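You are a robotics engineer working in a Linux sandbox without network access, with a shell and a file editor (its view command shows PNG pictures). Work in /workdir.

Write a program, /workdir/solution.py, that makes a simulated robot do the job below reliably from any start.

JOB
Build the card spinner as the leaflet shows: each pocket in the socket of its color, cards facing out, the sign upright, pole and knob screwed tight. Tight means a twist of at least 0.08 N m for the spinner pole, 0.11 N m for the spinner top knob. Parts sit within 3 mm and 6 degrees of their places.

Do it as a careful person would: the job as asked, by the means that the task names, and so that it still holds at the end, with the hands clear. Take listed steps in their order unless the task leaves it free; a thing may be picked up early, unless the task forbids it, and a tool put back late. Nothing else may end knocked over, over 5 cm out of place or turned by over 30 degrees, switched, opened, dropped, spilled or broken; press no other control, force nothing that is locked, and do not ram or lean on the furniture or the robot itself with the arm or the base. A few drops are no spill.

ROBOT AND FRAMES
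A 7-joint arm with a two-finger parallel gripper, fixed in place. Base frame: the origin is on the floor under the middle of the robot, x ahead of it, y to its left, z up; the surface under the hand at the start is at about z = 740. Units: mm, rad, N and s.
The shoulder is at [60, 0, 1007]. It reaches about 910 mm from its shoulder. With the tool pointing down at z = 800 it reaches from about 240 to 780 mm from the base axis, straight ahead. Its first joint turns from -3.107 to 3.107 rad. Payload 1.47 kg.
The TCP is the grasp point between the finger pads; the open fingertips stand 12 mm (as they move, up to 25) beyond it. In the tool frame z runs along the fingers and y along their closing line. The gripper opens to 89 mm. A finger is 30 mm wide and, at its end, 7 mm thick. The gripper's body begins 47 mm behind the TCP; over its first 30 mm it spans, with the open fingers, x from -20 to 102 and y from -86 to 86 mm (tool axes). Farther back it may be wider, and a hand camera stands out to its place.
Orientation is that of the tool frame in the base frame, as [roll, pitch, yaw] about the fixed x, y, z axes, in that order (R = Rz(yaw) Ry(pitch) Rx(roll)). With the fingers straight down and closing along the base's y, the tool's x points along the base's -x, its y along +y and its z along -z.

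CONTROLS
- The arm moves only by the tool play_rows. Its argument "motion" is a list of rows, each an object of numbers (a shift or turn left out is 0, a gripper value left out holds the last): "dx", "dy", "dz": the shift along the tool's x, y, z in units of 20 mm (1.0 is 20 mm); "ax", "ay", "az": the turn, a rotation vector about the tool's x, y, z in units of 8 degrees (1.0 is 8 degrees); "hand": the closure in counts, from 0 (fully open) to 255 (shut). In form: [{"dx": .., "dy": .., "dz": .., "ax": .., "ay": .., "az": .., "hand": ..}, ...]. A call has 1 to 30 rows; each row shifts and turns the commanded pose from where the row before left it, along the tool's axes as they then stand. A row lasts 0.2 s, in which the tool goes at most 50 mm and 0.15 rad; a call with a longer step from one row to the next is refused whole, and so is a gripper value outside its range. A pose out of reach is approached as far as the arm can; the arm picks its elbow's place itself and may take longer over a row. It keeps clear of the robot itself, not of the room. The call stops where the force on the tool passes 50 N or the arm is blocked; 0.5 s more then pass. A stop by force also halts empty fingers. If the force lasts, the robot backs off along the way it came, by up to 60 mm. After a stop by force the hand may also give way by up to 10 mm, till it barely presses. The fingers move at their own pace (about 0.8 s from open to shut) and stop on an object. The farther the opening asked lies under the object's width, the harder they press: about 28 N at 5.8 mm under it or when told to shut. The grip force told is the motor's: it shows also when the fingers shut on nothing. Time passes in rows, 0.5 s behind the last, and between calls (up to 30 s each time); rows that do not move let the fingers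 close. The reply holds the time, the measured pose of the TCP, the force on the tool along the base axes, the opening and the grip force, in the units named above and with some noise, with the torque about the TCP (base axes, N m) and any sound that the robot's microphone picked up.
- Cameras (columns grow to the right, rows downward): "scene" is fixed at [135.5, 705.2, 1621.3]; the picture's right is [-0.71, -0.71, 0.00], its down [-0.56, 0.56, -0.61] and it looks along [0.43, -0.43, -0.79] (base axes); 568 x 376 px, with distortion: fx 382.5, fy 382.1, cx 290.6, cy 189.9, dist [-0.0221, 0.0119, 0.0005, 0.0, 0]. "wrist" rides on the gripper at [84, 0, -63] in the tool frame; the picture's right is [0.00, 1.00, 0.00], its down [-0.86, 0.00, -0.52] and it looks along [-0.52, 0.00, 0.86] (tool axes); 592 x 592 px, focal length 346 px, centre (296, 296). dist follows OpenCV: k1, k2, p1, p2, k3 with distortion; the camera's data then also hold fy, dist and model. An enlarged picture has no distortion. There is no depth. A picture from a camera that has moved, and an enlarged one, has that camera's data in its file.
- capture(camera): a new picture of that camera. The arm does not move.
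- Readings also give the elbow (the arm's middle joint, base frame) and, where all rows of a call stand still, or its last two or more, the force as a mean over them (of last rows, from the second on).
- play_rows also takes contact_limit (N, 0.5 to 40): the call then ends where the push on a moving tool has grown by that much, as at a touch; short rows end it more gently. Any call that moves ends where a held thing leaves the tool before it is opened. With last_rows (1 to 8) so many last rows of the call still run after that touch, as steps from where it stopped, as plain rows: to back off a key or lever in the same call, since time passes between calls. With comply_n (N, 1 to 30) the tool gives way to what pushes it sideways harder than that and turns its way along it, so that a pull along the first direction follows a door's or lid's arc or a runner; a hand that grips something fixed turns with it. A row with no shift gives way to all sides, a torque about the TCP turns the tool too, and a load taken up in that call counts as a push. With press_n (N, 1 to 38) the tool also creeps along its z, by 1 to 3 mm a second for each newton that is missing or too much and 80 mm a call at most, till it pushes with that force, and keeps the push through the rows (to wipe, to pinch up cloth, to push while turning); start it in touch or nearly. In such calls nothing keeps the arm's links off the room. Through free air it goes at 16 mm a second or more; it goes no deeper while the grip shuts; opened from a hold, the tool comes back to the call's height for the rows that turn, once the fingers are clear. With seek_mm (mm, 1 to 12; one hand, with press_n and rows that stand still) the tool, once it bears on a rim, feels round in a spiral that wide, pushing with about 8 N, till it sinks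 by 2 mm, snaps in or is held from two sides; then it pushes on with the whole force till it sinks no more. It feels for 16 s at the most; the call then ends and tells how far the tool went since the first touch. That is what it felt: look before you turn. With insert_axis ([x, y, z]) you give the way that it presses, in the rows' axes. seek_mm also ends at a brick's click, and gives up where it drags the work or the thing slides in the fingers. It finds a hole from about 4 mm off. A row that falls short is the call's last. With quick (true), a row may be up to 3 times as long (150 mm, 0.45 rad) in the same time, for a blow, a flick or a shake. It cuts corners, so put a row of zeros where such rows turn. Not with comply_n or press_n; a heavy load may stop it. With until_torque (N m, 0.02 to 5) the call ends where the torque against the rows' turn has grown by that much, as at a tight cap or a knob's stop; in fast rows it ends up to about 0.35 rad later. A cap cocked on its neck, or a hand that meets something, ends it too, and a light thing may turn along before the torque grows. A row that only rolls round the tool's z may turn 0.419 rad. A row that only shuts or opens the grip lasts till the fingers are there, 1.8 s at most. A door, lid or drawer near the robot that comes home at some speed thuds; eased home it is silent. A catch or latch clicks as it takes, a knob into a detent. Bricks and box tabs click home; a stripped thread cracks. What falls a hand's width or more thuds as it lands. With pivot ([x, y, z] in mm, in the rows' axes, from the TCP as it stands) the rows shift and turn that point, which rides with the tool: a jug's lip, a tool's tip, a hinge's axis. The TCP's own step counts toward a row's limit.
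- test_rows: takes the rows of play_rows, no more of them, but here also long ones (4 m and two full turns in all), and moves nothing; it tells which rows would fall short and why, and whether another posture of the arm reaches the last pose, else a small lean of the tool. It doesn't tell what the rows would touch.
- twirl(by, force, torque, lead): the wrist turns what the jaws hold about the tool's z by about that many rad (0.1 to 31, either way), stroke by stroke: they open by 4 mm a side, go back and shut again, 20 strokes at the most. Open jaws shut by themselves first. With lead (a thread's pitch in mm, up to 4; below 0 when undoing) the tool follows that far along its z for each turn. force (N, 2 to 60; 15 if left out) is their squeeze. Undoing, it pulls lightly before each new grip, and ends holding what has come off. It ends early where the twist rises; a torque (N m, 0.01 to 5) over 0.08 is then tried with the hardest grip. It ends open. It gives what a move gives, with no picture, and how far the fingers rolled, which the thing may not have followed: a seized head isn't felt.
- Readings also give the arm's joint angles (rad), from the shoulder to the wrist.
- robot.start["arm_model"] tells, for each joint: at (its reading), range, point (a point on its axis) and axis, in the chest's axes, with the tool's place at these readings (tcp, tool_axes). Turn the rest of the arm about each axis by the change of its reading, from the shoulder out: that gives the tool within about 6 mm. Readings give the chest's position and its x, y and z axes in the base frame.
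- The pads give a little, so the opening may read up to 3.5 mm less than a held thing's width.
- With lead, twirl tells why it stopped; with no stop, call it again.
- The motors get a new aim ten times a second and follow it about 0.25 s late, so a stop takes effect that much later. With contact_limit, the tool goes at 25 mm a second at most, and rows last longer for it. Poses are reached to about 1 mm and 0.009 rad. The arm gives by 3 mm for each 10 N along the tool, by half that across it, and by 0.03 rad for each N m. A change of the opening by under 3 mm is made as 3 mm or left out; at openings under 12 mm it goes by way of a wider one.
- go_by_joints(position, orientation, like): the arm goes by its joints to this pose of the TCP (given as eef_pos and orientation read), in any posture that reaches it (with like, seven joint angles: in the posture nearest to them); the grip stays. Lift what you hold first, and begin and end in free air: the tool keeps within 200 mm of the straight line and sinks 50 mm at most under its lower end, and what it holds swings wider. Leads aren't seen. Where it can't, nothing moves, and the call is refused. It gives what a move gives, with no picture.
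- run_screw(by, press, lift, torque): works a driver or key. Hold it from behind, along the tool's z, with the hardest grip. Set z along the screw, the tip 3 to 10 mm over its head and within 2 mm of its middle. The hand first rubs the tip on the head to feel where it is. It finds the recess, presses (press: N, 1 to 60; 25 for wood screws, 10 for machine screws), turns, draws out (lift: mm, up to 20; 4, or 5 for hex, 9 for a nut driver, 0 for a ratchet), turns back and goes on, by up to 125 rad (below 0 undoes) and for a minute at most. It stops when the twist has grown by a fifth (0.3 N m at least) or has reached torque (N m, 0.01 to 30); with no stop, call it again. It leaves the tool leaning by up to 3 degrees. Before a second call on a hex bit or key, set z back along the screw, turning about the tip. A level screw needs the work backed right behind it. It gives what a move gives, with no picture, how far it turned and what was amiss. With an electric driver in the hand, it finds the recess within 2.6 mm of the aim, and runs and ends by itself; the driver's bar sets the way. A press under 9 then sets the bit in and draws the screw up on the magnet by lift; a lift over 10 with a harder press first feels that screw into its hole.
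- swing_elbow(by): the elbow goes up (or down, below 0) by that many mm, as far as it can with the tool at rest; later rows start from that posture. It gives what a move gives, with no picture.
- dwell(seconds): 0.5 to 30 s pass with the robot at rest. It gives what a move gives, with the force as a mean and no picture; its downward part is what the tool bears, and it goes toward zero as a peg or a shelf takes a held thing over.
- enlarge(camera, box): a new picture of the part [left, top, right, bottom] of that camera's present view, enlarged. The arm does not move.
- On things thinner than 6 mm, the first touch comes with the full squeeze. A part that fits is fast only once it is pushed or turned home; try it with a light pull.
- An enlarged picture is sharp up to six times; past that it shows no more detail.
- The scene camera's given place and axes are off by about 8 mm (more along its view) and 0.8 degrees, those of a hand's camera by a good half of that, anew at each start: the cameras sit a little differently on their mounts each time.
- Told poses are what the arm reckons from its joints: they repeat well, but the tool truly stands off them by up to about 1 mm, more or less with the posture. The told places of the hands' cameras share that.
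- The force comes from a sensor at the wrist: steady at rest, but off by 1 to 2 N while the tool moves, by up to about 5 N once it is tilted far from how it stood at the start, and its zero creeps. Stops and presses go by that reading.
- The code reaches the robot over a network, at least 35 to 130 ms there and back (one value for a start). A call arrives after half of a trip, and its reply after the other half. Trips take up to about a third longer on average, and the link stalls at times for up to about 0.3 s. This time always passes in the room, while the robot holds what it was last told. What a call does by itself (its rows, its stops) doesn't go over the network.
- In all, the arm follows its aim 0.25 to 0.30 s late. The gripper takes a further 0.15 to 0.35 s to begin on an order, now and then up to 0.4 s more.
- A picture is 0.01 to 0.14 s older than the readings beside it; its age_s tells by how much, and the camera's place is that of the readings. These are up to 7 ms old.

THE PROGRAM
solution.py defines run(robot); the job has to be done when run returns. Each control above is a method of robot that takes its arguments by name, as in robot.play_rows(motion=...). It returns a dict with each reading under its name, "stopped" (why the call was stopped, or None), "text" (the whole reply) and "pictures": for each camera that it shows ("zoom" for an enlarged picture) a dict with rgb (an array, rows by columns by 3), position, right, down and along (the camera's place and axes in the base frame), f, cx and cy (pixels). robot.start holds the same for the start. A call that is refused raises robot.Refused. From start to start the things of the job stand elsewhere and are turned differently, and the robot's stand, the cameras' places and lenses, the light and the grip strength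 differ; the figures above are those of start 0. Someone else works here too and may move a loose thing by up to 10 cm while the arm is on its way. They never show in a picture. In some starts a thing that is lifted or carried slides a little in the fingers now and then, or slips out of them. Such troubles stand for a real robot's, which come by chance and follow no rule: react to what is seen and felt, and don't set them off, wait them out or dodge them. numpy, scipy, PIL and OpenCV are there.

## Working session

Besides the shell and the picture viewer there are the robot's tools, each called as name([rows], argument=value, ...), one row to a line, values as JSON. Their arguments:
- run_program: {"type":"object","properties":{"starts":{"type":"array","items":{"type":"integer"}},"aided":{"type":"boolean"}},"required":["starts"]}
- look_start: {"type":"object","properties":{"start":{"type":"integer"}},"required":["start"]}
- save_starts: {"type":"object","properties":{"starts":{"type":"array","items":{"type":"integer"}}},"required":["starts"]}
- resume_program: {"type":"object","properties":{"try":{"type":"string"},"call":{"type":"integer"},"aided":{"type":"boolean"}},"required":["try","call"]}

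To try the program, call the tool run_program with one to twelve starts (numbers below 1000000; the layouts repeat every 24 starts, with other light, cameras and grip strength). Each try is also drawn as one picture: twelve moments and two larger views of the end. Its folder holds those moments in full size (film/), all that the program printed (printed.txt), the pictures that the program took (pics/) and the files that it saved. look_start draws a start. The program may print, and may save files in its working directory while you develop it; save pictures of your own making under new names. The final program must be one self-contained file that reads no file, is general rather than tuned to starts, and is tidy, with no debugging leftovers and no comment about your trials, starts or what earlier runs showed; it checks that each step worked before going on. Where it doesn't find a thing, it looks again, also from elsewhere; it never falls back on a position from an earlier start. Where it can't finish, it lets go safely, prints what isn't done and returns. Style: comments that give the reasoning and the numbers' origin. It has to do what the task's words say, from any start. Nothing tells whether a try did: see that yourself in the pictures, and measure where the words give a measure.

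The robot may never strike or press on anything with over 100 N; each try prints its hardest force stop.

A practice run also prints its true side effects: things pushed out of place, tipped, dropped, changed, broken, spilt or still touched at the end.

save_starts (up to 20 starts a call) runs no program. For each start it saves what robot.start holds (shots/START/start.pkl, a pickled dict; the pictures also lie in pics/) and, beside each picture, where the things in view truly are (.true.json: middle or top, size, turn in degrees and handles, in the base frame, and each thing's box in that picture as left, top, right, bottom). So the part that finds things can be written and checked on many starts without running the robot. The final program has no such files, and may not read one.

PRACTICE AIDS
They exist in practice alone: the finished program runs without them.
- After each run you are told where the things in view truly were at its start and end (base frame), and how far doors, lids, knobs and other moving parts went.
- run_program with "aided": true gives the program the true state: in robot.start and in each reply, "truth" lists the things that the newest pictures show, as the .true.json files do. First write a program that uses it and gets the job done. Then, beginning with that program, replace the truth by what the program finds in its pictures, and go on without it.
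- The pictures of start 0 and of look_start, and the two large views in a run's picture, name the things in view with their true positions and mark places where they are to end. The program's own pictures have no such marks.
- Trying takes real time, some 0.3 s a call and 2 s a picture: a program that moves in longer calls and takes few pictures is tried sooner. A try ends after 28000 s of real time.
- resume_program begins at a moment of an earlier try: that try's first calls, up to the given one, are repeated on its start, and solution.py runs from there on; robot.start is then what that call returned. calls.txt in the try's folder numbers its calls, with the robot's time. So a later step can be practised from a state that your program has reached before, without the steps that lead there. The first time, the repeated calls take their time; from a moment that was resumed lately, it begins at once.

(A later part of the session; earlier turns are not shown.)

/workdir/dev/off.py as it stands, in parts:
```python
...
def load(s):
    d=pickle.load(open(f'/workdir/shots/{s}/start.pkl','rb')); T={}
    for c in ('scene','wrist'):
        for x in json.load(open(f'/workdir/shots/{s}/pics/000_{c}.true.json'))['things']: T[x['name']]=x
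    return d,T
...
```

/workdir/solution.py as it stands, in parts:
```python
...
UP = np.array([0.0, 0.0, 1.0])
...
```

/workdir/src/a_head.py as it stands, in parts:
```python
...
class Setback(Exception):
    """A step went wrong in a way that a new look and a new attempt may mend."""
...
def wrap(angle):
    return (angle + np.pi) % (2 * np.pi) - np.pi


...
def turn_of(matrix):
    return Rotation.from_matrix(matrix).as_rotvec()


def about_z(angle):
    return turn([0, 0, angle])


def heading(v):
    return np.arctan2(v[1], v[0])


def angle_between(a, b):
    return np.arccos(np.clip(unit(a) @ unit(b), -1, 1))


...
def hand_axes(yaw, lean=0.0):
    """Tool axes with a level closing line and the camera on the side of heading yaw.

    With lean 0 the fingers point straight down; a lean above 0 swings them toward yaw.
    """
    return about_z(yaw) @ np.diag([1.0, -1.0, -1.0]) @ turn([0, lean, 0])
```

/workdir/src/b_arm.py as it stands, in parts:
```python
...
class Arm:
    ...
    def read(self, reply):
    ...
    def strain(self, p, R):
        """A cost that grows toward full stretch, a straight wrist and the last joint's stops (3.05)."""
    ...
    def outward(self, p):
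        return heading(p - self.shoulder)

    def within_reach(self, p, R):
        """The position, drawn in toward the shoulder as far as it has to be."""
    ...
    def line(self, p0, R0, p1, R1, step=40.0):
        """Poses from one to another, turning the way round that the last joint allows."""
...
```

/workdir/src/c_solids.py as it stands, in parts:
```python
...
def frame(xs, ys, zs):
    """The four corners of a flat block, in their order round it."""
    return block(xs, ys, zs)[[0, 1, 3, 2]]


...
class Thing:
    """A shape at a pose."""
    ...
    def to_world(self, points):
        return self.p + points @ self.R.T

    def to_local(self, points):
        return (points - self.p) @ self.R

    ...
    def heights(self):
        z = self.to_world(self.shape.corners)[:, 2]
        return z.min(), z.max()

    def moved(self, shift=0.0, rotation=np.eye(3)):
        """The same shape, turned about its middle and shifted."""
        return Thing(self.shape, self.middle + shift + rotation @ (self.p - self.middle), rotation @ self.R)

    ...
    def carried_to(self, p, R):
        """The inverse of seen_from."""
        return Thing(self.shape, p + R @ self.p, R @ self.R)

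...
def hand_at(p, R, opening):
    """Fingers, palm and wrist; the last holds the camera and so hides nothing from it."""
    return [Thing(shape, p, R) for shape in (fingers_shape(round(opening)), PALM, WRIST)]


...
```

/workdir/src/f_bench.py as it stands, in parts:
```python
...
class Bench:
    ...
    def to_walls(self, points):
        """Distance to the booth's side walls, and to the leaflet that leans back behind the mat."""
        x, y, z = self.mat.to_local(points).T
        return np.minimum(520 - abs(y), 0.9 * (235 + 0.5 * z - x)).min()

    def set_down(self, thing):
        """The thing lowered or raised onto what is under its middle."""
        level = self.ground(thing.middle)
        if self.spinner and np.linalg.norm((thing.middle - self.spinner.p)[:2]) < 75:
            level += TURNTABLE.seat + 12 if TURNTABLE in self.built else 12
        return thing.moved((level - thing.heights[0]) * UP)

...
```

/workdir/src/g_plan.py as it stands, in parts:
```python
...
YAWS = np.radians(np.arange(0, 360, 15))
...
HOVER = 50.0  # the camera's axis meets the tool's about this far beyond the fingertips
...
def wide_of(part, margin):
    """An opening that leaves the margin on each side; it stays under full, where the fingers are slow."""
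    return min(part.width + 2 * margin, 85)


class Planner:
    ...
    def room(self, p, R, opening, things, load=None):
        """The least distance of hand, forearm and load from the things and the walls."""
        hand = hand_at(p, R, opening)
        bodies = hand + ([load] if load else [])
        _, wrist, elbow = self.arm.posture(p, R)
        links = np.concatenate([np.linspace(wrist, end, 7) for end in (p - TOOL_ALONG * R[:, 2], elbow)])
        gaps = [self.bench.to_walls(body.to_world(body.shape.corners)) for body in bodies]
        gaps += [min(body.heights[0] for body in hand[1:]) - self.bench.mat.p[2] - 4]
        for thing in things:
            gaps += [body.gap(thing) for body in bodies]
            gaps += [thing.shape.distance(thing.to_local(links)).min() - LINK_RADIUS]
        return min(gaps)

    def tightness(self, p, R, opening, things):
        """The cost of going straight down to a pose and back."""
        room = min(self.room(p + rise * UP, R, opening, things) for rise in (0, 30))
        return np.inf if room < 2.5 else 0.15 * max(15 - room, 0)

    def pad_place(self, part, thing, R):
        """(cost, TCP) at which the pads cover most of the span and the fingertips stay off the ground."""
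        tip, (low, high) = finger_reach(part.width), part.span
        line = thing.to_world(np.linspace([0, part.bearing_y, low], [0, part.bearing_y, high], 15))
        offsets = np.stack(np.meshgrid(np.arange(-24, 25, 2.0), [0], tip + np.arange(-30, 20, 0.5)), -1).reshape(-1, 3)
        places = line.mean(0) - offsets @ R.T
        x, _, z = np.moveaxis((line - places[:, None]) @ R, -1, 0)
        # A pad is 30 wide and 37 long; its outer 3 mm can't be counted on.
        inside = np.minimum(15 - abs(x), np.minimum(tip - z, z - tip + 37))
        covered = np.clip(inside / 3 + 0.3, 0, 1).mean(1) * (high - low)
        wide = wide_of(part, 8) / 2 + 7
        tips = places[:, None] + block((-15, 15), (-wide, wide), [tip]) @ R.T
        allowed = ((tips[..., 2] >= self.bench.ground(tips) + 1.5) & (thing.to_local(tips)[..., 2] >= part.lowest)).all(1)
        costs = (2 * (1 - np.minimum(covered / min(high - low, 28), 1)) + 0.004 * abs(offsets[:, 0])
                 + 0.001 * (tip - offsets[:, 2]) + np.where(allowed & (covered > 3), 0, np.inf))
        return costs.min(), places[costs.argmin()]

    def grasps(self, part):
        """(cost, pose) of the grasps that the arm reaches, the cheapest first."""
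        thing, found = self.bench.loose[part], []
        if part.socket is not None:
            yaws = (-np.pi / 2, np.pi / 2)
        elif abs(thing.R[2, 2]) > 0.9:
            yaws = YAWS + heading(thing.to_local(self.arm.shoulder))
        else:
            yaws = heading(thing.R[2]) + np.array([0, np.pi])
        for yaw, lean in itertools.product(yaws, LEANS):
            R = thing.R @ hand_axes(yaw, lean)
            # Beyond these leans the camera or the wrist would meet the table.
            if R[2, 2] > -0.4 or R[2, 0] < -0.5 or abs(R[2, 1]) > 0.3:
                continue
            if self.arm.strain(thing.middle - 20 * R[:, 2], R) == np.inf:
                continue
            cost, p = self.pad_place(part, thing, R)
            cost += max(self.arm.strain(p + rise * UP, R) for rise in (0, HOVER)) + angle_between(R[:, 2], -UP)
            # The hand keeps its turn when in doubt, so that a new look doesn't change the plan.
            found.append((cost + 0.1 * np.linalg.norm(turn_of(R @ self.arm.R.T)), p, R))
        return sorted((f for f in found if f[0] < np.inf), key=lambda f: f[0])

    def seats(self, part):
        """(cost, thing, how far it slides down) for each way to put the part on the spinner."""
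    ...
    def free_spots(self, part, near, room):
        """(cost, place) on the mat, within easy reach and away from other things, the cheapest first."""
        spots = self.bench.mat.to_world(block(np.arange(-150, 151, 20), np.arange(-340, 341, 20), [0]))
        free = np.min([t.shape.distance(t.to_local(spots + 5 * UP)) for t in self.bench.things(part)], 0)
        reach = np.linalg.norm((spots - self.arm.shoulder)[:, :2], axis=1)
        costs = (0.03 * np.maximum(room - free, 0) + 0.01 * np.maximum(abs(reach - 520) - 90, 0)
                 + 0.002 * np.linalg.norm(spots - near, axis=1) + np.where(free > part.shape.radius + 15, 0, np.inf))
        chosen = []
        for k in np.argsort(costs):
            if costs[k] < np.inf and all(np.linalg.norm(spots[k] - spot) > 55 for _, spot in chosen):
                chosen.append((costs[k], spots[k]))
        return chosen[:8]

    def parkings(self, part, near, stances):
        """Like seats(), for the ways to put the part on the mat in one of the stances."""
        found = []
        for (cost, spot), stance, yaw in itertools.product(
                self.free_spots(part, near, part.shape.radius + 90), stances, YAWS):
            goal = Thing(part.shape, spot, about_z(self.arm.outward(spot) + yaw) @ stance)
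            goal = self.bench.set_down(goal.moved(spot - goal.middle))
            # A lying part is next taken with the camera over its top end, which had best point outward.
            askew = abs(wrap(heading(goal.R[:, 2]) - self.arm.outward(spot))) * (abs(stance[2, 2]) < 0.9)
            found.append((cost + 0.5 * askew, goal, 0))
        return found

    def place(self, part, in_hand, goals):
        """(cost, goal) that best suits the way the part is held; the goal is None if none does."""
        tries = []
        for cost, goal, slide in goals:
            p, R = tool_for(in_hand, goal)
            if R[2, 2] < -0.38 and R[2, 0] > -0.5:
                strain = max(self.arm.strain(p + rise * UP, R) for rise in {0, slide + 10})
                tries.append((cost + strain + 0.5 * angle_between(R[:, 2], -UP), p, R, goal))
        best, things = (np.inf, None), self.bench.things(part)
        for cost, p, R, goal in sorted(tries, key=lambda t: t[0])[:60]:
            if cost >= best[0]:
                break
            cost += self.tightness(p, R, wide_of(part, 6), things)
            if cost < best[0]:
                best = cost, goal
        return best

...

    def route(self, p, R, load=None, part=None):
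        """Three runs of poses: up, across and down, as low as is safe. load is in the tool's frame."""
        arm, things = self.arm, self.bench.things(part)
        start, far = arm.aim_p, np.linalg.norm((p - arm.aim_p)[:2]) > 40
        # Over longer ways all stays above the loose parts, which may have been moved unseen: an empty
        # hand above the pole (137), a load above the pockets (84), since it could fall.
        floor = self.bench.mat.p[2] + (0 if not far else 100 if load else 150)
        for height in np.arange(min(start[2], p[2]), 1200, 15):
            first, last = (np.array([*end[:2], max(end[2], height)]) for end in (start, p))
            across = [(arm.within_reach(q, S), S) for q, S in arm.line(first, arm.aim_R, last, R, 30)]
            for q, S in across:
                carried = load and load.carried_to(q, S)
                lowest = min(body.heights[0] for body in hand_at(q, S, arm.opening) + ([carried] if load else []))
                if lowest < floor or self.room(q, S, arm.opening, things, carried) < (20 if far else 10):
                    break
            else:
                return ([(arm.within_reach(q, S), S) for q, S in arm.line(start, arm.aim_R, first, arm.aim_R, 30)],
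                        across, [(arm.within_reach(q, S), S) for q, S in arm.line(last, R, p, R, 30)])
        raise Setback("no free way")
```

```bash
cd /workdir && python3 - <<'EOF'
s=open('src/g_plan.py').read()
s=s.replace('''            askew = abs(wrap(heading(goal.R[:, 2]) - self.arm.outward(spot))) * (abs(stance[2, 2]) < 0.9)
            found.append((cost + 0.5 * askew, goal, 0))
''','''            askew = abs(wrap(heading(goal.R[:, 2]) - self.arm.outward(spot))) * (abs(stance[2, 2]) < 0.9)
            if askew < 1.1:
                found.append((cost + 0.3 * askew, goal, 0))
''')
s=s.replace('''                strain = max(self.arm.strain(p + rise * UP, R) for rise in {0, slide + 10})
                tries.append((cost + strain + 0.5 * angle_between(R[:, 2], -UP), p, R, goal))
''','''                cost += max(self.arm.strain(p + rise * UP, R) for rise in {0, slide + 10})
                tries.append((cost + 0.5 * angle_between(R[:, 2], -UP) + self.turning(R), p, R, goal))
''')
s=s.replace('''            cost += max(self.arm.strain(p + rise * UP, R) for rise in (0, HOVER)) + angle_between(R[:, 2], -UP)
            # The hand keeps its turn when in doubt, so that a new look doesn't change the plan.
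            found.append((cost + 0.1 * np.linalg.norm(turn_of(R @ self.arm.R.T)), p, R))
''','''            cost += max(self.arm.strain(p + rise * UP, R) for rise in (0, HOVER))
            found.append((cost + angle_between(R[:, 2], -UP) + self.turning(R), p, R))
''')
s=s.replace('''    def pad_place(self''','''    def turning(self, R):
        """A small cost on turning the hand, so that a new look doesn't change a plan without need."""
        return 0.1 * np.linalg.norm(turn_of(R @ self.arm.R.T))

    def pad_place(self''')
old=s[s.index('    def route(self'):]
new='''    def route(self, p, R, load=None, part=None):
        """Three runs of poses: up, across and down, as low as is safe. load is in the tool's frame."""
        arm, things = self.arm, self.bench.things(part)
        start, S = arm.aim_p, arm.aim_R
        far = np.linalg.norm((p - start)[:2]) > 40
        # Over longer ways all stays above the loose parts, which may have been moved unseen: an empty
        # hand above the pole (137), a load only above the pockets (84), since it could fall.
        floor = self.bench.mat.p[2] + (0 if not far else 100 if load else 150)

        def run(*stops):
            return [(arm.within_reach(*pose), pose[1]) for a, b in zip(stops, stops[1:]) for pose in arm.line(*a, *b, 30)]

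        def is_free(pose):
            carried = [load.carried_to(*pose)] if load else []
            return (min(body.heights[0] for body in hand_at(*pose, arm.opening) + carried) >= floor
                    and self.room(*pose, arm.opening, things, *carried) >= (20 if far else 10))

        # Where the hand would swing into a wall, it turns over the middle of the mat instead.
        for detour in (False, True):
            for height in np.arange(min(start[2], p[2]), max(start[2], p[2], 1080) + 16, 15):
                first, last = (np.array([*end[:2], max(end[2], height)]) for end in (start, p))
                middle = np.array([*self.bench.mat.to_world(-60 * X)[:2], height])
                across = run((first, S), *([(middle, S), (middle, R)] if detour else []), (last, R))
                if all(map(is_free, across)):
                    return run((start, S), (first, S)), across, run((last, R), (p, R))
        raise Setback("no free way")
'''
s=s.replace(old,new)
s=s.replace('''        gaps = [self.bench.to_walls(body.to_world(body.shape.corners)) for body in bodies]
''','''        gaps = [self.bench.to_walls(body.to_world(body.shape.corners)) for body in bodies]
''')
s=s.replace('''        room = min(self.room(p + rise * UP, R, opening, things) for rise in (0, 30))
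        return np.inf if room < 2.5 else 0.15 * max(15 - room, 0)
''','''        room = min(self.room(p + rise * UP, R, opening, things) for rise in (0, 30))
        walled = self.room(p + 60 * UP, R, opening, []) < 22
        return np.inf if room < 2.5 or walled else 0.15 * max(15 - room, 0)
''')
open('src/g_plan.py','w').write(s)
s=open('src/f_bench.py').read()
s=s.replace('''        """Distance to the booth's side walls, and to the leaflet that leans back behind the mat."""
        x, y, z = self.mat.to_local(points).T
        return np.minimum(520 - abs(y), 0.9 * (235 + 0.5 * z - x)).min()
''','''        """Distance to the booth's walls, and to the leaflet that leans back behind the mat."""
        x, y, z = self.mat.to_local(points).T
        return np.min([530 - abs(y), 440 - x, 0.9 * (240 + 0.5 * z - x)])
''')
open('src/f_bench.py','w').write(s)
EOF
cd dev && (python3 p1.py 0 1 2 3 4 5 6 7 8 9 10 11 > ../tmp/a.txt 2>&1 & python3 p1.py 12 13 14 15 16 17 18 19 20 21 22 23 > ../tmp/b.txt 2>&1; wait; cat ../tmp/a.txt ../tmp/b.txt | grep -v "yell\|  blue\|  red\|  plate\|  drum" | cut -c1-90)
```

```text
0 17s turn [l35 q7 0.0 s630 > l35 q7 2.2 s593 c2.4 z892 q5 0.7 q6 0.50]0.7s
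   top side[l0 q7 0.1 s463 > l0 q7 -2.1 s499 c0.9 z900 q5 0.0 q6 0.99]0.8s
   top side[l0 q7 1.0 s498 > l0 q7 0.0 s501 c0.2 z825 q5 0.0 q6 0.86]1.5s
   top up[l-24 q7 0.0 s623 > l64 q7 -2.5 s577 c1.8 z895 q5 0.8 q6 0.74]0.7s
1 16s turn [l29 q7 0.0 s631 > l29 q7 2.0 s521 c2.2 z892 q5 0.6 q6 0.58]1.1s
   top side[l-5 q7 -0.3 s472 > l-5 q7 -2.0 s521 c1.0 z900 q5 0.1 q6 1.03]1.6s
   top side[l0 q7 1.0 s534 > l0 q7 0.0 s537 c0.3 z825 q5 0.0 q6 0.93]1.3s
   top side[l0 q7 0.0 s537 > l0 q7 0.0 s537 c0.1 z825 q5 0.0 q6 0.94]0.6s
   top side[l0 q7 0.0 s537 > l0 q7 0.0 s537 c0.1 z825 q5 0.0 q6 0.94]0.6s
2 19s turn [l0 q7 0.8 s586 > l0 q7 -0.1 s388 c1.2 z888 q5 0.0 q6 0.88]5.0s
   top up[l-24 q7 1.1 s274 > l64 q7 -2.3 s601 c2.0 z894 q5 1.3 q6 0.13]0.8s
3 15s turn [l35 q7 0.0 s636 > l35 q7 1.9 s560 c2.3 z892 q5 0.7 q6 0.50]0.6s
   top side[l0 q7 0.2 s457 > l0 q7 2.1 s443 c0.9 z825 q5 0.0 q6 0.77]0.8s
   top up[l-24 q7 -0.7 s514 > l64 q7 2.5 s575 c1.4 z822 q5 1.1 q6 0.30]0.7s
4 14s turn [l29 q7 0.0 s624 > l29 q7 -1.8 s542 c2.3 z892 q5 0.6 q6 0.57]1.0s
   top side[l-14 q7 -1.2 s408 > l30 q7 -0.0 s558 c1.1 z885 q5 0.3 q6 0.20]1.1s
   top side[l0 q7 0.0 s552 > l0 q7 0.0 s532 c0.1 z825 q5 0.0 q6 0.93]0.5s
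   top side[l0 q7 0.0 s532 > l0 q7 0.0 s532 c0.0 z825 q5 0.0 q6 0.93]0.6s
   top side[l0 q7 0.0 s532 > l0 q7 0.0 s532 c0.0 z825 q5 0.0 q6 0.93]0.6s
5 15s turn [l14 q7 0.3 s611 > l14 q7 0.5 s483 c1.5 z892 q5 0.1 q6 0.68]2.2s
   top up[l-24 q7 -1.2 s594 > l65 q7 -2.4 s588 c1.6 z894 q5 1.0 q6 1.15]0.8s
6 16s turn [l14 q7 0.3 s619 > l14 q7 0.3 s435 c1.7 z892 q5 0.1 q6 0.60]2.7s
   top side[l0 q7 0.7 s581 > l0 q7 0.0 s537 c0.3 z900 q5 0.0 q6 1.11]0.7s
   top side[l0 q7 0.0 s535 > l0 q7 0.0 s535 c0.0 z825 q5 0.0 q6 0.93]0.6s
   top side[l0 q7 0.0 s535 > l0 q7 0.0 s535 c0.0 z825 q5 0.0 q6 0.93]0.6s
   top side[l0 q7 0.0 s535 > l0 q7 0.0 s535 c0.0 z825 q5 0.0 q6 0.93]0.6s
7 16s turn [l20 q7 -0.4 s615 > l20 q7 1.4 s518 c1.8 z892 q5 0.4 q6 0.68]2.1s
   top up[l-24 q7 -0.8 s328 > l64 q7 -2.7 s504 c1.6 z894 q5 0.8 q6 0.87]0.7s
8 15s turn [l14 q7 -0.3 s619 > l14 q7 1.4 s393 c1.7 z892 q5 0.3 q6 0.69]2.5s
   top up[l-24 q7 -1.4 s600 > l64 q7 -2.4 s595 c1.7 z894 q5 1.0 q6 1.21]0.6s
   gree [l-4 q7 2.8 s538 > l-4 q7 2.2 s416 c2.3 z967 q5 0.1 q6 1.04]0.4s
   top side[l0 q7 -0.5 s281 > l0 q7 0.0 s375 c0.3 z900 q5 0.0 q6 0.88]1.1s
   top up[l-24 q7 0.0 s497 > l64 q7 -2.7 s562 c1.5 z822 q5 0.8 q6 0.52]0.5s
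10 14s turn [l29 q7 -0.0 s630 > l29 q7 1.5 s477 c2.2 z892 q5 0.7 q6 0.50]0.9s
   top up[l-24 q7 0.4 s427 > l64 q7 -2.7 s550 c1.6 z822 q5 1.0 q6 0.37]0.5s
11 16s bear [l-10 q7 0.2 s242 > l-10 q7 0.5 s592 c1.5 z885 q5 0.1 q6 1.01]1.2s
   turn [l9 q7 0.3 s608 > l9 q7 0.5 s529 c1.4 z890 q5 0.1 q6 0.87]3.3s
   top up[l-24 q7 -0.4 s413 > l64 q7 2.7 s549 c1.6 z894 q5 0.8 q6 0.56]0.7s
12 19s turn [l14 q7 0.3 s625 > l14 q7 0.9 s443 c1.6 z892 q5 0.3 q6 0.69]3.0s
   top side[l-5 q7 1.5 s393 > l-5 q7 -1.9 s339 c1.1 z900 q5 0.1 q6 0.84]2.7s
   top up[l-24 q7 0.6 s425 > l64 q7 -2.7 s542 c1.5 z822 q5 1.1 q6 0.29]0.7s
13 15s turn [l24 q7 -0.0 s615 > l24 q7 1.9 s541 c2.1 z892 q5 0.5 q6 0.67]1.2s
   top up[l-24 q7 -1.1 s484 > l64 q7 2.4 s618 c1.6 z894 q5 1.1 q6 0.36]0.8s
14 15s turn [l20 q7 0.0 s622 > l20 q7 2.0 s488 c2.0 z892 q5 0.4 q6 0.75]2.1s
   top up[l-24 q7 -1.7 s561 > l64 q7 -2.4 s548 c1.8 z894 q5 1.2 q6 0.95]0.5s
15 18s turn [l0 q7 0.3 s586 > l0 q7 0.1 s461 c1.2 z888 q5 0.0 q6 0.95]4.1s
   gree [l-5 q7 2.8 s477 > l-5 q7 -2.2 s418 c2.3 z1027 q5 0.1 q6 1.18]0.5s
   top side[l0 q7 0.5 s298 > l0 q7 0.0 s366 c0.3 z900 q5 0.0 q6 0.89]1.1s
   top up[l-24 q7 0.0 s488 > l64 q7 2.7 s554 c1.5 z822 q5 0.8 q6 0.51]0.5s
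16 18s turn [l9 q7 0.6 s608 > l9 q7 -0.3 s439 c1.5 z890 q5 0.1 q6 0.72]3.9s
   top side[l0 q7 -0.4 s366 > l0 q7 -2.1 s364 c0.9 z900 q5 0.0 q6 0.90]1.1s
   top up[l-24 q7 0.6 s439 > l64 q7 -2.7 s555 c1.4 z822 q5 1.1 q6 0.30]0.7s
17 15s turn [l25 q7 -0.0 s615 > l25 q7 1.7 s375 c2.1 z892 q5 0.6 q6 0.52]1.2s
   top side[l0 q7 -0.4 s514 > l0 q7 2.1 s532 c1.0 z900 q5 0.0 q6 1.06]0.8s
   top up[l-24 q7 -0.8 s601 > l65 q7 -2.4 s597 c1.6 z822 q5 1.0 q6 0.85]0.5s
18 18s turn [l0 q7 0.3 s569 > l0 q7 0.6 s307 c1.2 z888 q5 0.0 q6 0.85]4.8s
   bras [l-5 q7 -0.2 s230 > l-5 q7 0.5 s325 c1.7 z885 q5 0.1 q6 0.93]2.1s
   top up[l-24 q7 -0.3 s531 > l64 q7 -2.6 s598 c1.5 z822 q5 0.7 q6 0.65]0.5s
19 17s bear [l20 q7 0.0 s629 > l20 q7 1.2 s490 c1.8 z886 q5 0.4 q6 0.66]1.0s
   turn [l29 q7 0.0 s621 > l29 q7 2.1 s555 c2.2 z892 q5 0.6 q6 0.57]1.1s
   top side[l10 q7 1.5 s307 > l9 q7 0.0 s502 c0.7 z900 q5 0.2 q6 0.74]3.4s
   top side[l0 q7 0.0 s548 > l0 q7 0.0 s548 c0.1 z825 q5 0.0 q6 0.96]0.5s
   top side[l0 q7 0.0 s548 > l0 q7 0.0 s548 c0.1 z825 q5 0.0 q6 0.96]0.6s
   top side[l0 q7 0.0 s548 > l0 q7 0.0 s548 c0.1 z825 q5 0.0 q6 0.96]0.7s
20 16s turn [l25 q7 0.0 s622 > l25 q7 2.3 s445 c2.2 z892 q5 0.6 q6 0.64]1.5s
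   bras [l10 q7 0.0 s620 > l10 q7 0.7 s383 c1.8 z886 q5 0.1 q6 0.68]1.6s
   top side[l0 q7 -0.2 s244 > l0 q7 0.0 s450 c0.5 z900 q5 0.0 q6 0.88]1.3s
   top up[l-24 q7 0.0 s570 > l65 q7 2.5 s578 c1.5 z822 q5 0.9 q6 0.55]0.4s
21 16s turn [l14 q7 -0.0 s618 > l14 q7 0.9 s547 c1.6 z892 q5 0.2 q6 0.85]2.2s
   top up[l-24 q7 -0.7 s637 > l65 q7 -2.4 s617 c1.9 z894 q5 0.9 q6 1.01]0.7s
22 15s turn [l35 q7 0.6 s623 > l35 q7 2.1 s531 c2.3 z892 q5 0.8 q6 0.56]1.2s
   top side[l0 q7 -0.7 s593 > l0 q7 0.0 s539 c0.1 z900 q5 0.0 q6 1.11]0.7s
   top side[l0 q7 0.0 s539 > l0 q7 0.0 s539 c0.0 z825 q5 0.0 q6 0.94]0.6s
   top side[l0 q7 0.0 s539 > l0 q7 0.0 s539 c0.0 z825 q5 0.0 q6 0.94]0.7s
   top side[l0 q7 0.0 s539 > l0 q7 0.0 s539 c0.0 z825 q5 0.0 q6 0.94]0.6s
23 13s bear [l14 q7 -0.3 s624 > l14 q7 0.8 s497 c1.6 z886 q5 0.2 q6 0.73]1.0s
   turn [l44 q7 0.7 s642 > l44 q7 2.2 s595 c2.4 z893 q5 0.9 q6 0.46]0.4s
   top up[l-24 q7 0.2 s369 > l64 q7 -2.7 s556 c1.8 z894 q5 0.8 q6 0.66]0.6s
```

```bash
cd /workdir && python3 - <<'EOF'
s=open('src/g_plan.py').read()
old=s[s.index("            # A lying part is next taken"):s.index("    def place(self")]
new='''            if goal.tilt > 0.5:
                # To be stood up later, it has to be taken with the hand leaning back over its top end.
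                R = hand_axes(heading(goal.R[:, 2]), -0.45)
                cost += self.arm.strain(goal.middle + 15 * UP - 25 * R[:, 2], R)
            if cost < np.inf:
                found.append((cost, goal, 0))
        return found

'''
s=s.replace(old,new).replace("part.shape.radius + 90","part.shape.radius + 110").replace("abs(reach - 520) - 90","abs(reach - 480) - 70").replace("chosen[:8]","chosen[:10]").replace("> 55 for _","> 70 for _")
open('src/g_plan.py','w').write(s)
EOF
cd dev && (python3 p1.py 0 1 2 3 4 6 9  > ../tmp/a.txt 2>&1 & python3 p1.py 12 15 16 17 19 20 22 > ../tmp/b.txt 2>&1; wait; cat ../tmp/a.txt ../tmp/b.txt | grep -v "yell\|  blue\|  red\|  plate\|  drum" | cut -c1-90)
```

```text
0 19s turn [l35 q7 0.0 s630 > l35 q7 2.2 s593 c2.4 z892 q5 0.7 q6 0.50]0.7s
   top side[l0 q7 0.1 s463 > l0 q7 -1.3 s494 c0.9 z900 q5 0.0 q6 0.99]1.5s
   top side[l0 q7 -1.3 s494 > l0 q7 -1.3 s494 c0.8 z825 q5 0.0 q6 0.85]1.9s
   top side[l0 q7 -1.3 s494 > l0 q7 -1.3 s494 c0.8 z825 q5 0.0 q6 0.85]1.9s
   top side[l0 q7 -1.3 s494 > l0 q7 -1.3 s494 c0.8 z825 q5 0.0 q6 0.85]1.9s
1 17s turn [l29 q7 0.0 s631 > l29 q7 2.0 s521 c2.2 z892 q5 0.6 q6 0.58]1.1s
   top side[l-5 q7 -0.3 s472 > l-5 q7 -1.2 s361 c1.1 z900 q5 0.1 q6 0.93]3.1s
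   top up[l-24 q7 1.0 s354 > l64 q7 -2.7 s550 c1.6 z822 q5 1.3 q6 0.14]0.6s
2 18s turn [l0 q7 0.8 s586 > l0 q7 -0.1 s388 c1.2 z888 q5 0.0 q6 0.88]4.9s
   top up[l-24 q7 1.1 s274 > l64 q7 2.7 s486 c2.5 z894 q5 0.7 q6 0.66]0.9s
3 15s turn [l35 q7 0.0 s636 > l35 q7 1.9 s560 c2.3 z892 q5 0.7 q6 0.50]0.6s
   top side[l0 q7 0.2 s457 > l0 q7 1.3 s462 c0.5 z900 q5 0.0 q6 0.98]1.5s
   top up[l-24 q7 -1.1 s454 > l64 q7 2.5 s596 c1.4 z822 q5 1.3 q6 0.15]0.6s
4 15s turn [l29 q7 0.0 s624 > l29 q7 -1.8 s542 c2.3 z892 q5 0.6 q6 0.57]0.9s
   top side[l-19 q7 -1.0 s414 > l25 q7 -1.8 s452 c1.3 z887 q5 0.6 q6 0.78]2.2s
   top up[l-24 q7 -0.7 s560 > l65 q7 2.6 s456 c2.3 z822 q5 1.7 q6 0.13]0.7s
6 17s turn [l14 q7 0.3 s619 > l14 q7 0.3 s435 c1.7 z892 q5 0.1 q6 0.60]2.5s
   top side[l0 q7 0.7 s581 > l0 q7 -0.3 s500 c0.8 z900 q5 0.0 q6 1.04]1.4s
   top up[l-24 q7 -0.2 s616 > l65 q7 2.6 s596 c2.3 z955 q5 0.7 q6 0.84]0.7s
   gree [l-4 q7 2.8 s538 > l-4 q7 2.2 s416 c2.3 z967 q5 0.1 q6 1.04]0.3s
   top side[l0 q7 -0.5 s281 > l0 q7 0.0 s402 c0.6 z900 q5 0.0 q6 0.89]1.9s
   top up[l-24 q7 0.0 s524 > l64 q7 2.6 s586 c1.5 z822 q5 0.8 q6 0.54]0.5s
12 19s turn [l14 q7 0.3 s625 > l14 q7 0.9 s443 c1.6 z892 q5 0.3 q6 0.69]2.7s
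   top side[l-5 q7 1.5 s393 > l-5 q7 1.2 s457 c1.1 z930 q5 0.1 q6 0.99]4.2s
   top up[l-24 q7 -1.1 s443 > l65 q7 2.5 s585 c1.4 z822 q5 1.3 q6 0.15]0.6s
15 19s turn [l0 q7 0.3 s586 > l0 q7 0.1 s461 c1.2 z888 q5 0.0 q6 0.95]4.2s
   gree [l-5 q7 2.8 s477 > l-5 q7 -2.2 s418 c2.3 z1027 q5 0.1 q6 1.18]0.4s
   top side[l0 q7 0.5 s298 > l0 q7 0.3 s350 c0.2 z900 q5 0.0 q6 0.89]1.8s
   top up[l-24 q7 0.2 s469 > l64 q7 2.7 s495 c1.5 z822 q5 0.9 q6 0.51]0.6s
16 19s turn [l9 q7 0.6 s608 > l9 q7 -0.3 s439 c1.5 z890 q5 0.1 q6 0.72]3.7s
   top side[l0 q7 -0.4 s366 > l0 q7 -1.3 s480 c0.9 z900 q5 0.0 q6 0.90]2.0s
   top up[l-24 q7 1.2 s471 > l64 q7 2.4 s619 c2.1 z895 q5 0.9 q6 0.94]0.6s
17 16s turn [l25 q7 -0.0 s615 > l25 q7 1.7 s375 c2.1 z892 q5 0.6 q6 0.52]1.1s
   top side[l0 q7 -0.4 s514 > l0 q7 1.1 s500 c1.1 z900 q5 0.0 q6 1.04]1.4s
   top up[l-24 q7 -1.4 s464 > l64 q7 2.4 s615 c1.8 z895 q5 1.1 q6 0.28]0.7s
19 19s bear [l20 q7 0.0 s629 > l20 q7 1.2 s490 c1.8 z886 q5 0.4 q6 0.66]0.8s
   turn [l29 q7 0.0 s621 > l29 q7 2.1 s555 c2.2 z892 q5 0.6 q6 0.57]1.0s
   top side[l-10 q7 -1.7 s307 > l-9 q7 -1.2 s353 c0.8 z900 q5 0.2 q6 0.82]5.8s
   top up[l-24 q7 0.8 s375 > l64 q7 -2.7 s543 c1.5 z822 q5 1.2 q6 0.18]0.6s
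20 17s turn [l25 q7 0.0 s622 > l25 q7 2.3 s445 c2.2 z892 q5 0.6 q6 0.64]1.3s
   bras [l10 q7 0.0 s620 > l10 q7 0.7 s383 c1.8 z886 q5 0.1 q6 0.68]1.4s
   top side[l0 q7 -0.2 s244 > l0 q7 0.0 s470 c0.5 z900 q5 0.0 q6 0.89]2.4s
   top up[l-24 q7 0.0 s590 > l64 q7 2.5 s594 c1.5 z822 q5 0.9 q6 0.57]0.5s
22 16s turn [l35 q7 0.6 s623 > l35 q7 2.1 s531 c2.3 z892 q5 0.8 q6 0.56]1.3s
   top side[l0 q7 -0.7 s593 > l0 q7 -0.8 s513 c0.7 z900 q5 0.0 q6 1.06]1.1s
   top up[l-24 q7 -0.6 s605 > l64 q7 -2.4 s608 c2.4 z895 q5 0.9 q6 0.95]0.7s
```

```bash
cd /workdir && python3 - <<'EOF'
s=open('src/g_plan.py').read()
old=s[s.index("    def parkings(self"):s.index("    def place(self")]
new='''    def parkings(self, part, near, stances):
        """Like seats(), for the ways to put the part on the mat in one of the stances."""
        found, things = [], self.bench.things(part)
        for (cost, spot), stance, yaw in itertools.product(
                self.free_spots(part, near, part.shape.radius + 110), stances, YAWS[::2]):
            goal = Thing(part.shape, spot, about_z(self.arm.outward(spot) + yaw) @ stance)
            goal = self.bench.set_down(goal.moved(spot - goal.middle))
            if goal.tilt > 0.5:
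                # To be stood up later, it has to be taken with the hand leaning back over its top end.
                R = hand_axes(heading(goal.R[:, 2]), -0.45)
                p = goal.middle + 10 * UP - 15 * R[:, 2]
                cost += self.arm.strain(p, R)
                if cost < np.inf and self.room(p, R, wide_of(part, 8), things) < 10:
                    continue
            if cost < np.inf:
                found.append((cost, goal, 0))
        return found

'''
s=s.replace(old,new)
open('src/g_plan.py','w').write(s)
EOF
cd dev && (python3 p1.py 0 1 3 4 6 9  > ../tmp/a.txt 2>&1 & python3 p1.py 12 15 16 17 19 20 22 > ../tmp/b.txt 2>&1; wait; cat ../tmp/a.txt ../tmp/b.txt | grep "top\|rror" | cut -c1-90); cat ../src/g_plan.py
```

```text
   top side[l0 q7 0.1 s463 > l0 q7 -1.1 s492 c0.9 z900 q5 0.0 q6 0.99]1.3s
   top up[l-24 q7 1.4 s457 > l64 q7 -2.7 s544 c2.0 z895 q5 1.0 q6 0.31]0.7s
   top side[l-5 q7 -0.3 s472 > l-5 q7 -1.4 s357 c1.1 z900 q5 0.1 q6 0.90]2.3s
   top up[l-24 q7 0.9 s381 > l64 q7 -2.7 s550 c1.6 z822 q5 1.2 q6 0.18]0.5s
   top side[l0 q7 0.2 s457 > l0 q7 1.1 s460 c0.5 z900 q5 0.0 q6 0.98]1.2s
   top up[l-24 q7 -1.3 s428 > l64 q7 2.5 s543 c1.5 z822 q5 1.6 q6 0.10]0.5s
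   top side[l-19 q7 -1.0 s414 > l25 q7 -1.8 s452 c1.3 z887 q5 0.6 q6 0.78]1.8s
   top up[l-24 q7 -0.7 s560 > l65 q7 2.6 s456 c2.3 z822 q5 1.7 q6 0.13]0.5s
   top side[l0 q7 0.7 s581 > l0 q7 -0.5 s499 c0.8 z900 q5 0.0 q6 1.04]1.2s
   top up[l-24 q7 -0.4 s606 > l64 q7 2.6 s596 c2.3 z955 q5 0.8 q6 0.78]0.6s
   top side[l0 q7 -0.5 s281 > l0 q7 0.0 s402 c0.6 z900 q5 0.0 q6 0.89]1.5s
   top up[l-24 q7 0.0 s524 > l64 q7 2.6 s586 c1.5 z822 q5 0.8 q6 0.54]0.4s
   top side[l-5 q7 1.5 s393 > l-5 q7 1.4 s452 c1.1 z930 q5 0.1 q6 0.99]2.9s
   top up[l-24 q7 -1.0 s471 > l64 q7 2.5 s532 c1.5 z822 q5 1.4 q6 0.14]0.5s
   top side[l0 q7 0.5 s298 > l0 q7 0.5 s350 c0.2 z900 q5 0.0 q6 0.89]1.5s
   top up[l-24 q7 0.3 s459 > l64 q7 2.7 s540 c1.5 z822 q5 0.7 q6 0.58]0.4s
   top side[l0 q7 -0.4 s366 > l0 q7 -1.1 s479 c0.9 z900 q5 0.0 q6 0.91]1.7s
   top up[l-24 q7 1.3 s444 > l64 q7 -2.7 s537 c2.4 z895 q5 1.0 q6 0.30]0.7s
   top side[l0 q7 -0.4 s514 > l0 q7 1.1 s500 c1.1 z900 q5 0.0 q6 1.04]1.2s
   top up[l-24 q7 -1.4 s464 > l64 q7 -2.4 s575 c1.9 z822 q5 1.0 q6 0.69]0.5s
   top side[l-10 q7 -1.7 s307 > l-9 q7 -1.2 s353 c0.8 z900 q5 0.2 q6 0.82]3.6s
   top up[l-24 q7 0.8 s375 > l64 q7 -2.7 s543 c1.5 z822 q5 1.2 q6 0.18]0.6s
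   top side[l0 q7 -0.2 s244 > l0 q7 0.0 s470 c0.5 z900 q5 0.0 q6 0.89]1.6s
   top up[l-24 q7 0.0 s590 > l64 q7 2.5 s541 c1.6 z822 q5 1.0 q6 0.51]0.3s
   top side[l0 q7 -0.7 s593 > l0 q7 -0.5 s514 c0.6 z900 q5 0.0 q6 1.06]1.0s
   top up[l-24 q7 -0.4 s622 > l64 q7 -2.5 s554 c2.5 z895 q5 1.0 q6 0.83]0.4s


# ---------------------------------------------------------------- choosing grasps and ways

YAWS = np.radians(np.arange(0, 360, 15))
LEANS = np.radians(np.arange(-180, 180, 5))
HOVER = 50.0  # the camera's axis meets the tool's about this far beyond the fingertips


def tool_for(in_hand, goal):
    """The tool's pose that brings a thing, held as in_hand, to the goal."""
    R = goal.R @ in_hand.R.T
    return goal.p - R @ in_hand.p, R


def held_as(part, thing, p, R):
    """The thing's pose in the tool's frame. A round one is counted as turned with y on the closing line."""
    held = thing.seen_from(p, R)
    if part.is_round:
        held.R = held.R @ about_z(heading(-held.R[1]) - np.pi / 2)
    return held


def wide_of(part, margin):
    """An opening that leaves the margin on each side; it stays under full, where the fingers are slow."""
    return min(part.width + 2 * margin, 85)


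class Planner:
    """Weighs grasps and places by the arm's strain and by the room around the hand."""

    def __init__(self, arm, bench):
        self.arm, self.bench = arm, bench

    def room(self, p, R, opening, things, load=None):
        """The least distance of hand, forearm and load from the things and the walls."""
        hand = hand_at(p, R, opening)
        bodies = hand + ([load] if load else [])
        _, wrist, elbow = self.arm.posture(p, R)
        links = np.concatenate([np.linspace(wrist, end, 7) for end in (p - TOOL_ALONG * R[:, 2], elbow)])
        gaps = [self.bench.to_walls(body.to_world(body.shape.corners)) for body in bodies]
        gaps += [min(body.heights[0] for body in hand[1:]) - self.bench.mat.p[2] - 4]
        for thing in things:
            gaps += [body.gap(thing) for body in bodies]
            gaps += [thing.shape.distance(thing.to_local(links)).min() - LINK_RADIUS]
        return min(gaps)

    def tightness(self, p, R, opening, things):
        """The cost of going straight down to a pose and back."""
        room = min(self.room(p + rise * UP, R, opening, things) for rise in (0, 30))
        walled = self.room(p + 60 * UP, R, opening, []) < 22
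        return np.inf if room < 2.5 or walled else 0.15 * max(15 - room, 0)

    def turning(self, R):
        """A small cost on turning the hand, so that a new look doesn't change a plan without need."""
        return 0.1 * np.linalg.norm(turn_of(R @ self.arm.R.T))

    def pad_place(self, part, thing, R):
        """(cost, TCP) at which the pads cover most of the span and the fingertips stay off the ground."""
        tip, (low, high) = finger_reach(part.width), part.span
        line = thing.to_world(np.linspace([0, part.bearing_y, low], [0, part.bearing_y, high], 15))
        offsets = np.stack(np.meshgrid(np.arange(-24, 25, 2.0), [0], tip + np.arange(-30, 20, 0.5)), -1).reshape(-1, 3)
        places = line.mean(0) - offsets @ R.T
        x, _, z = np.moveaxis((line - places[:, None]) @ R, -1, 0)
        # A pad is 30 wide and 37 long; its outer 3 mm can't be counted on.
        inside = np.minimum(15 - abs(x), np.minimum(tip - z, z - tip + 37))
        covered = np.clip(inside / 3 + 0.3, 0, 1).mean(1) * (high - low)
        wide = wide_of(part, 8) / 2 + 7
        tips = places[:, None] + block((-15, 15), (-wide, wide), [tip]) @ R.T
        allowed = ((tips[..., 2] >= self.bench.ground(tips) + 1.5) & (thing.to_local(tips)[..., 2] >= part.lowest)).all(1)
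        costs = (2 * (1 - np.minimum(covered / min(high - low, 28), 1)) + 0.004 * abs(offsets[:, 0])
                 + 0.001 * (tip - offsets[:, 2]) + np.where(allowed & (covered > 3), 0, np.inf))
        return costs.min(), places[costs.argmin()]

    def grasps(self, part):
        """(cost, pose) of the grasps that the arm reaches, the cheapest first."""
        thing, found = self.bench.loose[part], []
        if part.socket is not None:
            yaws = (-np.pi / 2, np.pi / 2)
        elif abs(thing.R[2, 2]) > 0.9:
            yaws = YAWS + heading(thing.to_local(self.arm.shoulder))
        else:
            yaws = heading(thing.R[2]) + np.array([0, np.pi])
        for yaw, lean in itertools.product(yaws, LEANS):
            R = thing.R @ hand_axes(yaw, lean)
            # Beyond these leans the camera or the wrist would meet the table.
            if R[2, 2] > -0.4 or R[2, 0] < -0.5 or abs(R[2, 1]) > 0.3:
                continue
            if self.arm.strain(thing.middle - 20 * R[:, 2], R) == np.inf:
                continue
            cost, p = self.pad_place(part, thing, R)
            cost += max(self.arm.strain(p + rise * UP, R) for rise in (0, HOVER))
            found.append((cost + angle_between(R[:, 2], -UP) + self.turning(R), p, R))
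        return sorted((f for f in found if f[0] < np.inf), key=lambda f: f[0])

    def seats(self, part):
        """(cost, thing, how far it slides down) for each way to put the part on the spinner."""
        seat, slide = self.bench.seat_of(part), part.entry - part.seat
        if part.socket is not None:
            return [(0, seat, slide)]
        out = self.arm.outward(seat.p)
        # With the sockets on the diagonals, no pocket calls for the last joint's stop or the longest reach.
        return [(0.6 * (1 + np.cos(4 * yaw)) * (part is TURNTABLE), Thing(part.shape, seat.p, about_z(out + yaw)), slide)
                for yaw in YAWS]

    def free_spots(self, part, near, room):
        """(cost, place) on the mat, within easy reach and away from other things, the cheapest first."""
        spots = self.bench.mat.to_world(block(np.arange(-150, 151, 20), np.arange(-340, 341, 20), [0]))
        free = np.min([t.shape.distance(t.to_local(spots + 5 * UP)) for t in self.bench.things(part)], 0)
        reach = np.linalg.norm((spots - self.arm.shoulder)[:, :2], axis=1)
        costs = (0.03 * np.maximum(room - free, 0) + 0.01 * np.maximum(abs(reach - 480) - 70, 0)
                 + 0.002 * np.linalg.norm(spots - near, axis=1) + np.where(free > part.shape.radius + 15, 0, np.inf))
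        chosen = []
        for k in np.argsort(costs):
            if costs[k] < np.inf and all(np.linalg.norm(spots[k] - spot) > 70 for _, spot in chosen):
                chosen.append((costs[k], spots[k]))
        return chosen[:10]

    def parkings(self, part, near, stances):
        """Like seats(), for the ways to put the part on the mat in one of the stances."""
        found, things = [], self.bench.things(part)
        for (cost, spot), stance, yaw in itertools.product(
                self.free_spots(part, near, part.shape.radius + 110), stances, YAWS[::2]):
            goal = Thing(part.shape, spot, about_z(self.arm.outward(spot) + yaw) @ stance)
            goal = self.bench.set_down(goal.moved(spot - goal.middle))
            if goal.tilt > 0.5:
                # To be stood up later, it has to be taken with the hand leaning back over its top end.
                R = hand_axes(heading(goal.R[:, 2]), -0.45)
                p = goal.middle + 10 * UP - 15 * R[:, 2]
                cost += self.arm.strain(p, R)
                if cost < np.inf and self.room(p, R, wide_of(part, 8), things) < 10:
                    continue
            if cost < np.inf:
                found.append((cost, goal, 0))
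        return found

    def place(self, part, in_hand, goals):
        """(cost, goal) that best suits the way the part is held; the goal is None if none does."""
        tries = []
        for cost, goal, slide in goals:
            p, R = tool_for(in_hand, goal)
            if R[2, 2] < -0.38 and R[2, 0] > -0.5:
                cost += max(self.arm.strain(p + rise * UP, R) for rise in {0, slide + 10})
                tries.append((cost + 0.5 * angle_between(R[:, 2], -UP) + self.turning(R), p, R, goal))
        best, things = (np.inf, None), self.bench.things(part)
        for cost, p, R, goal in sorted(tries, key=lambda t: t[0])[:60]:
            if cost >= best[0]:
                break
            cost += self.tightness(p, R, wide_of(part, 6), things)
            if cost < best[0]:
                best = cost, goal
        return best

    def transfer(self, part, goals, true_to_axis=False):
        """The tool's pose for the best grasp that also serves one of the goals, or None.

        true_to_axis: the part is to be screwed, so its axis has to be the tool's.
        """
        thing, things, opening = self.bench.loose[part], self.bench.things(part), wide_of(part, 8)
        best, places, least = (np.inf, None), {}, 0.0
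        for cost, p, R in self.grasps(part):
            if cost + least >= best[0]:
                break
            in_hand = held_as(part, thing, p, R)
            if true_to_axis and in_hand.R[2, 2] > -0.9999:
                continue
            alike = (*in_hand.p.round(), *in_hand.R.round(2).ravel())
            if alike not in places:
                fits = min(body.gap(thing) for body in hand_at(p, R, opening)) > 1.5
                places[alike] = self.place(part, in_hand, goals)[0] if fits else np.inf
                # Other grasps will hardly find a much better place than the best so far.
                least = min(places.values()) - 0.4 if min(places.values()) < np.inf else 0.0
            if cost + places[alike] < best[0]:
                cost += places[alike] + self.tightness(p, R, opening, things)
                best = min(best, (cost, (p, R)), key=lambda b: b[0])
        return best[1]

    def route(self, p, R, load=None, part=None):
        """Three runs of poses: up, across and down, as low as is safe. load is in the tool's frame."""
        arm, things = self.arm, self.bench.things(part)
        start, S = arm.aim_p, arm.aim_R
        far = np.linalg.norm((p - start)[:2]) > 40
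        # Over longer ways all stays above the loose parts, which may have been moved unseen: an empty
        # hand above the pole (137), a load only above the pockets (84), since it could fall.
        floor = self.bench.mat.p[2] + (0 if not far else 100 if load else 150)

        def run(*stops):
            return [(arm.within_reach(*pose), pose[1]) for a, b in zip(stops, stops[1:]) for pose in arm.line(*a, *b, 30)]

        def is_free(pose):
            carried = [load.carried_to(*pose)] if load else []
            return (min(body.heights[0] for body in hand_at(*pose, arm.opening) + carried) >= floor
                    and self.room(*pose, arm.opening, things, *carried) >= (20 if far else 10))

        # Where the hand would swing into a wall, it turns over the middle of the mat instead.
        for detour in (False, True):
            for height in np.arange(min(start[2], p[2]), max(start[2], p[2], 1080) + 16, 15):
                first, last = (np.array([*end[:2], max(end[2], height)]) for end in (start, p))
                middle = np.array([*self.bench.mat.to_world(-60 * X)[:2], height])
                across = run((first, S), *([(middle, S), (middle, R)] if detour else []), (last, R))
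                if all(map(is_free, across)):
                    return run((start, S), (first, S)), across, run((last, R), (p, R))
        raise Setback("no free way")
```

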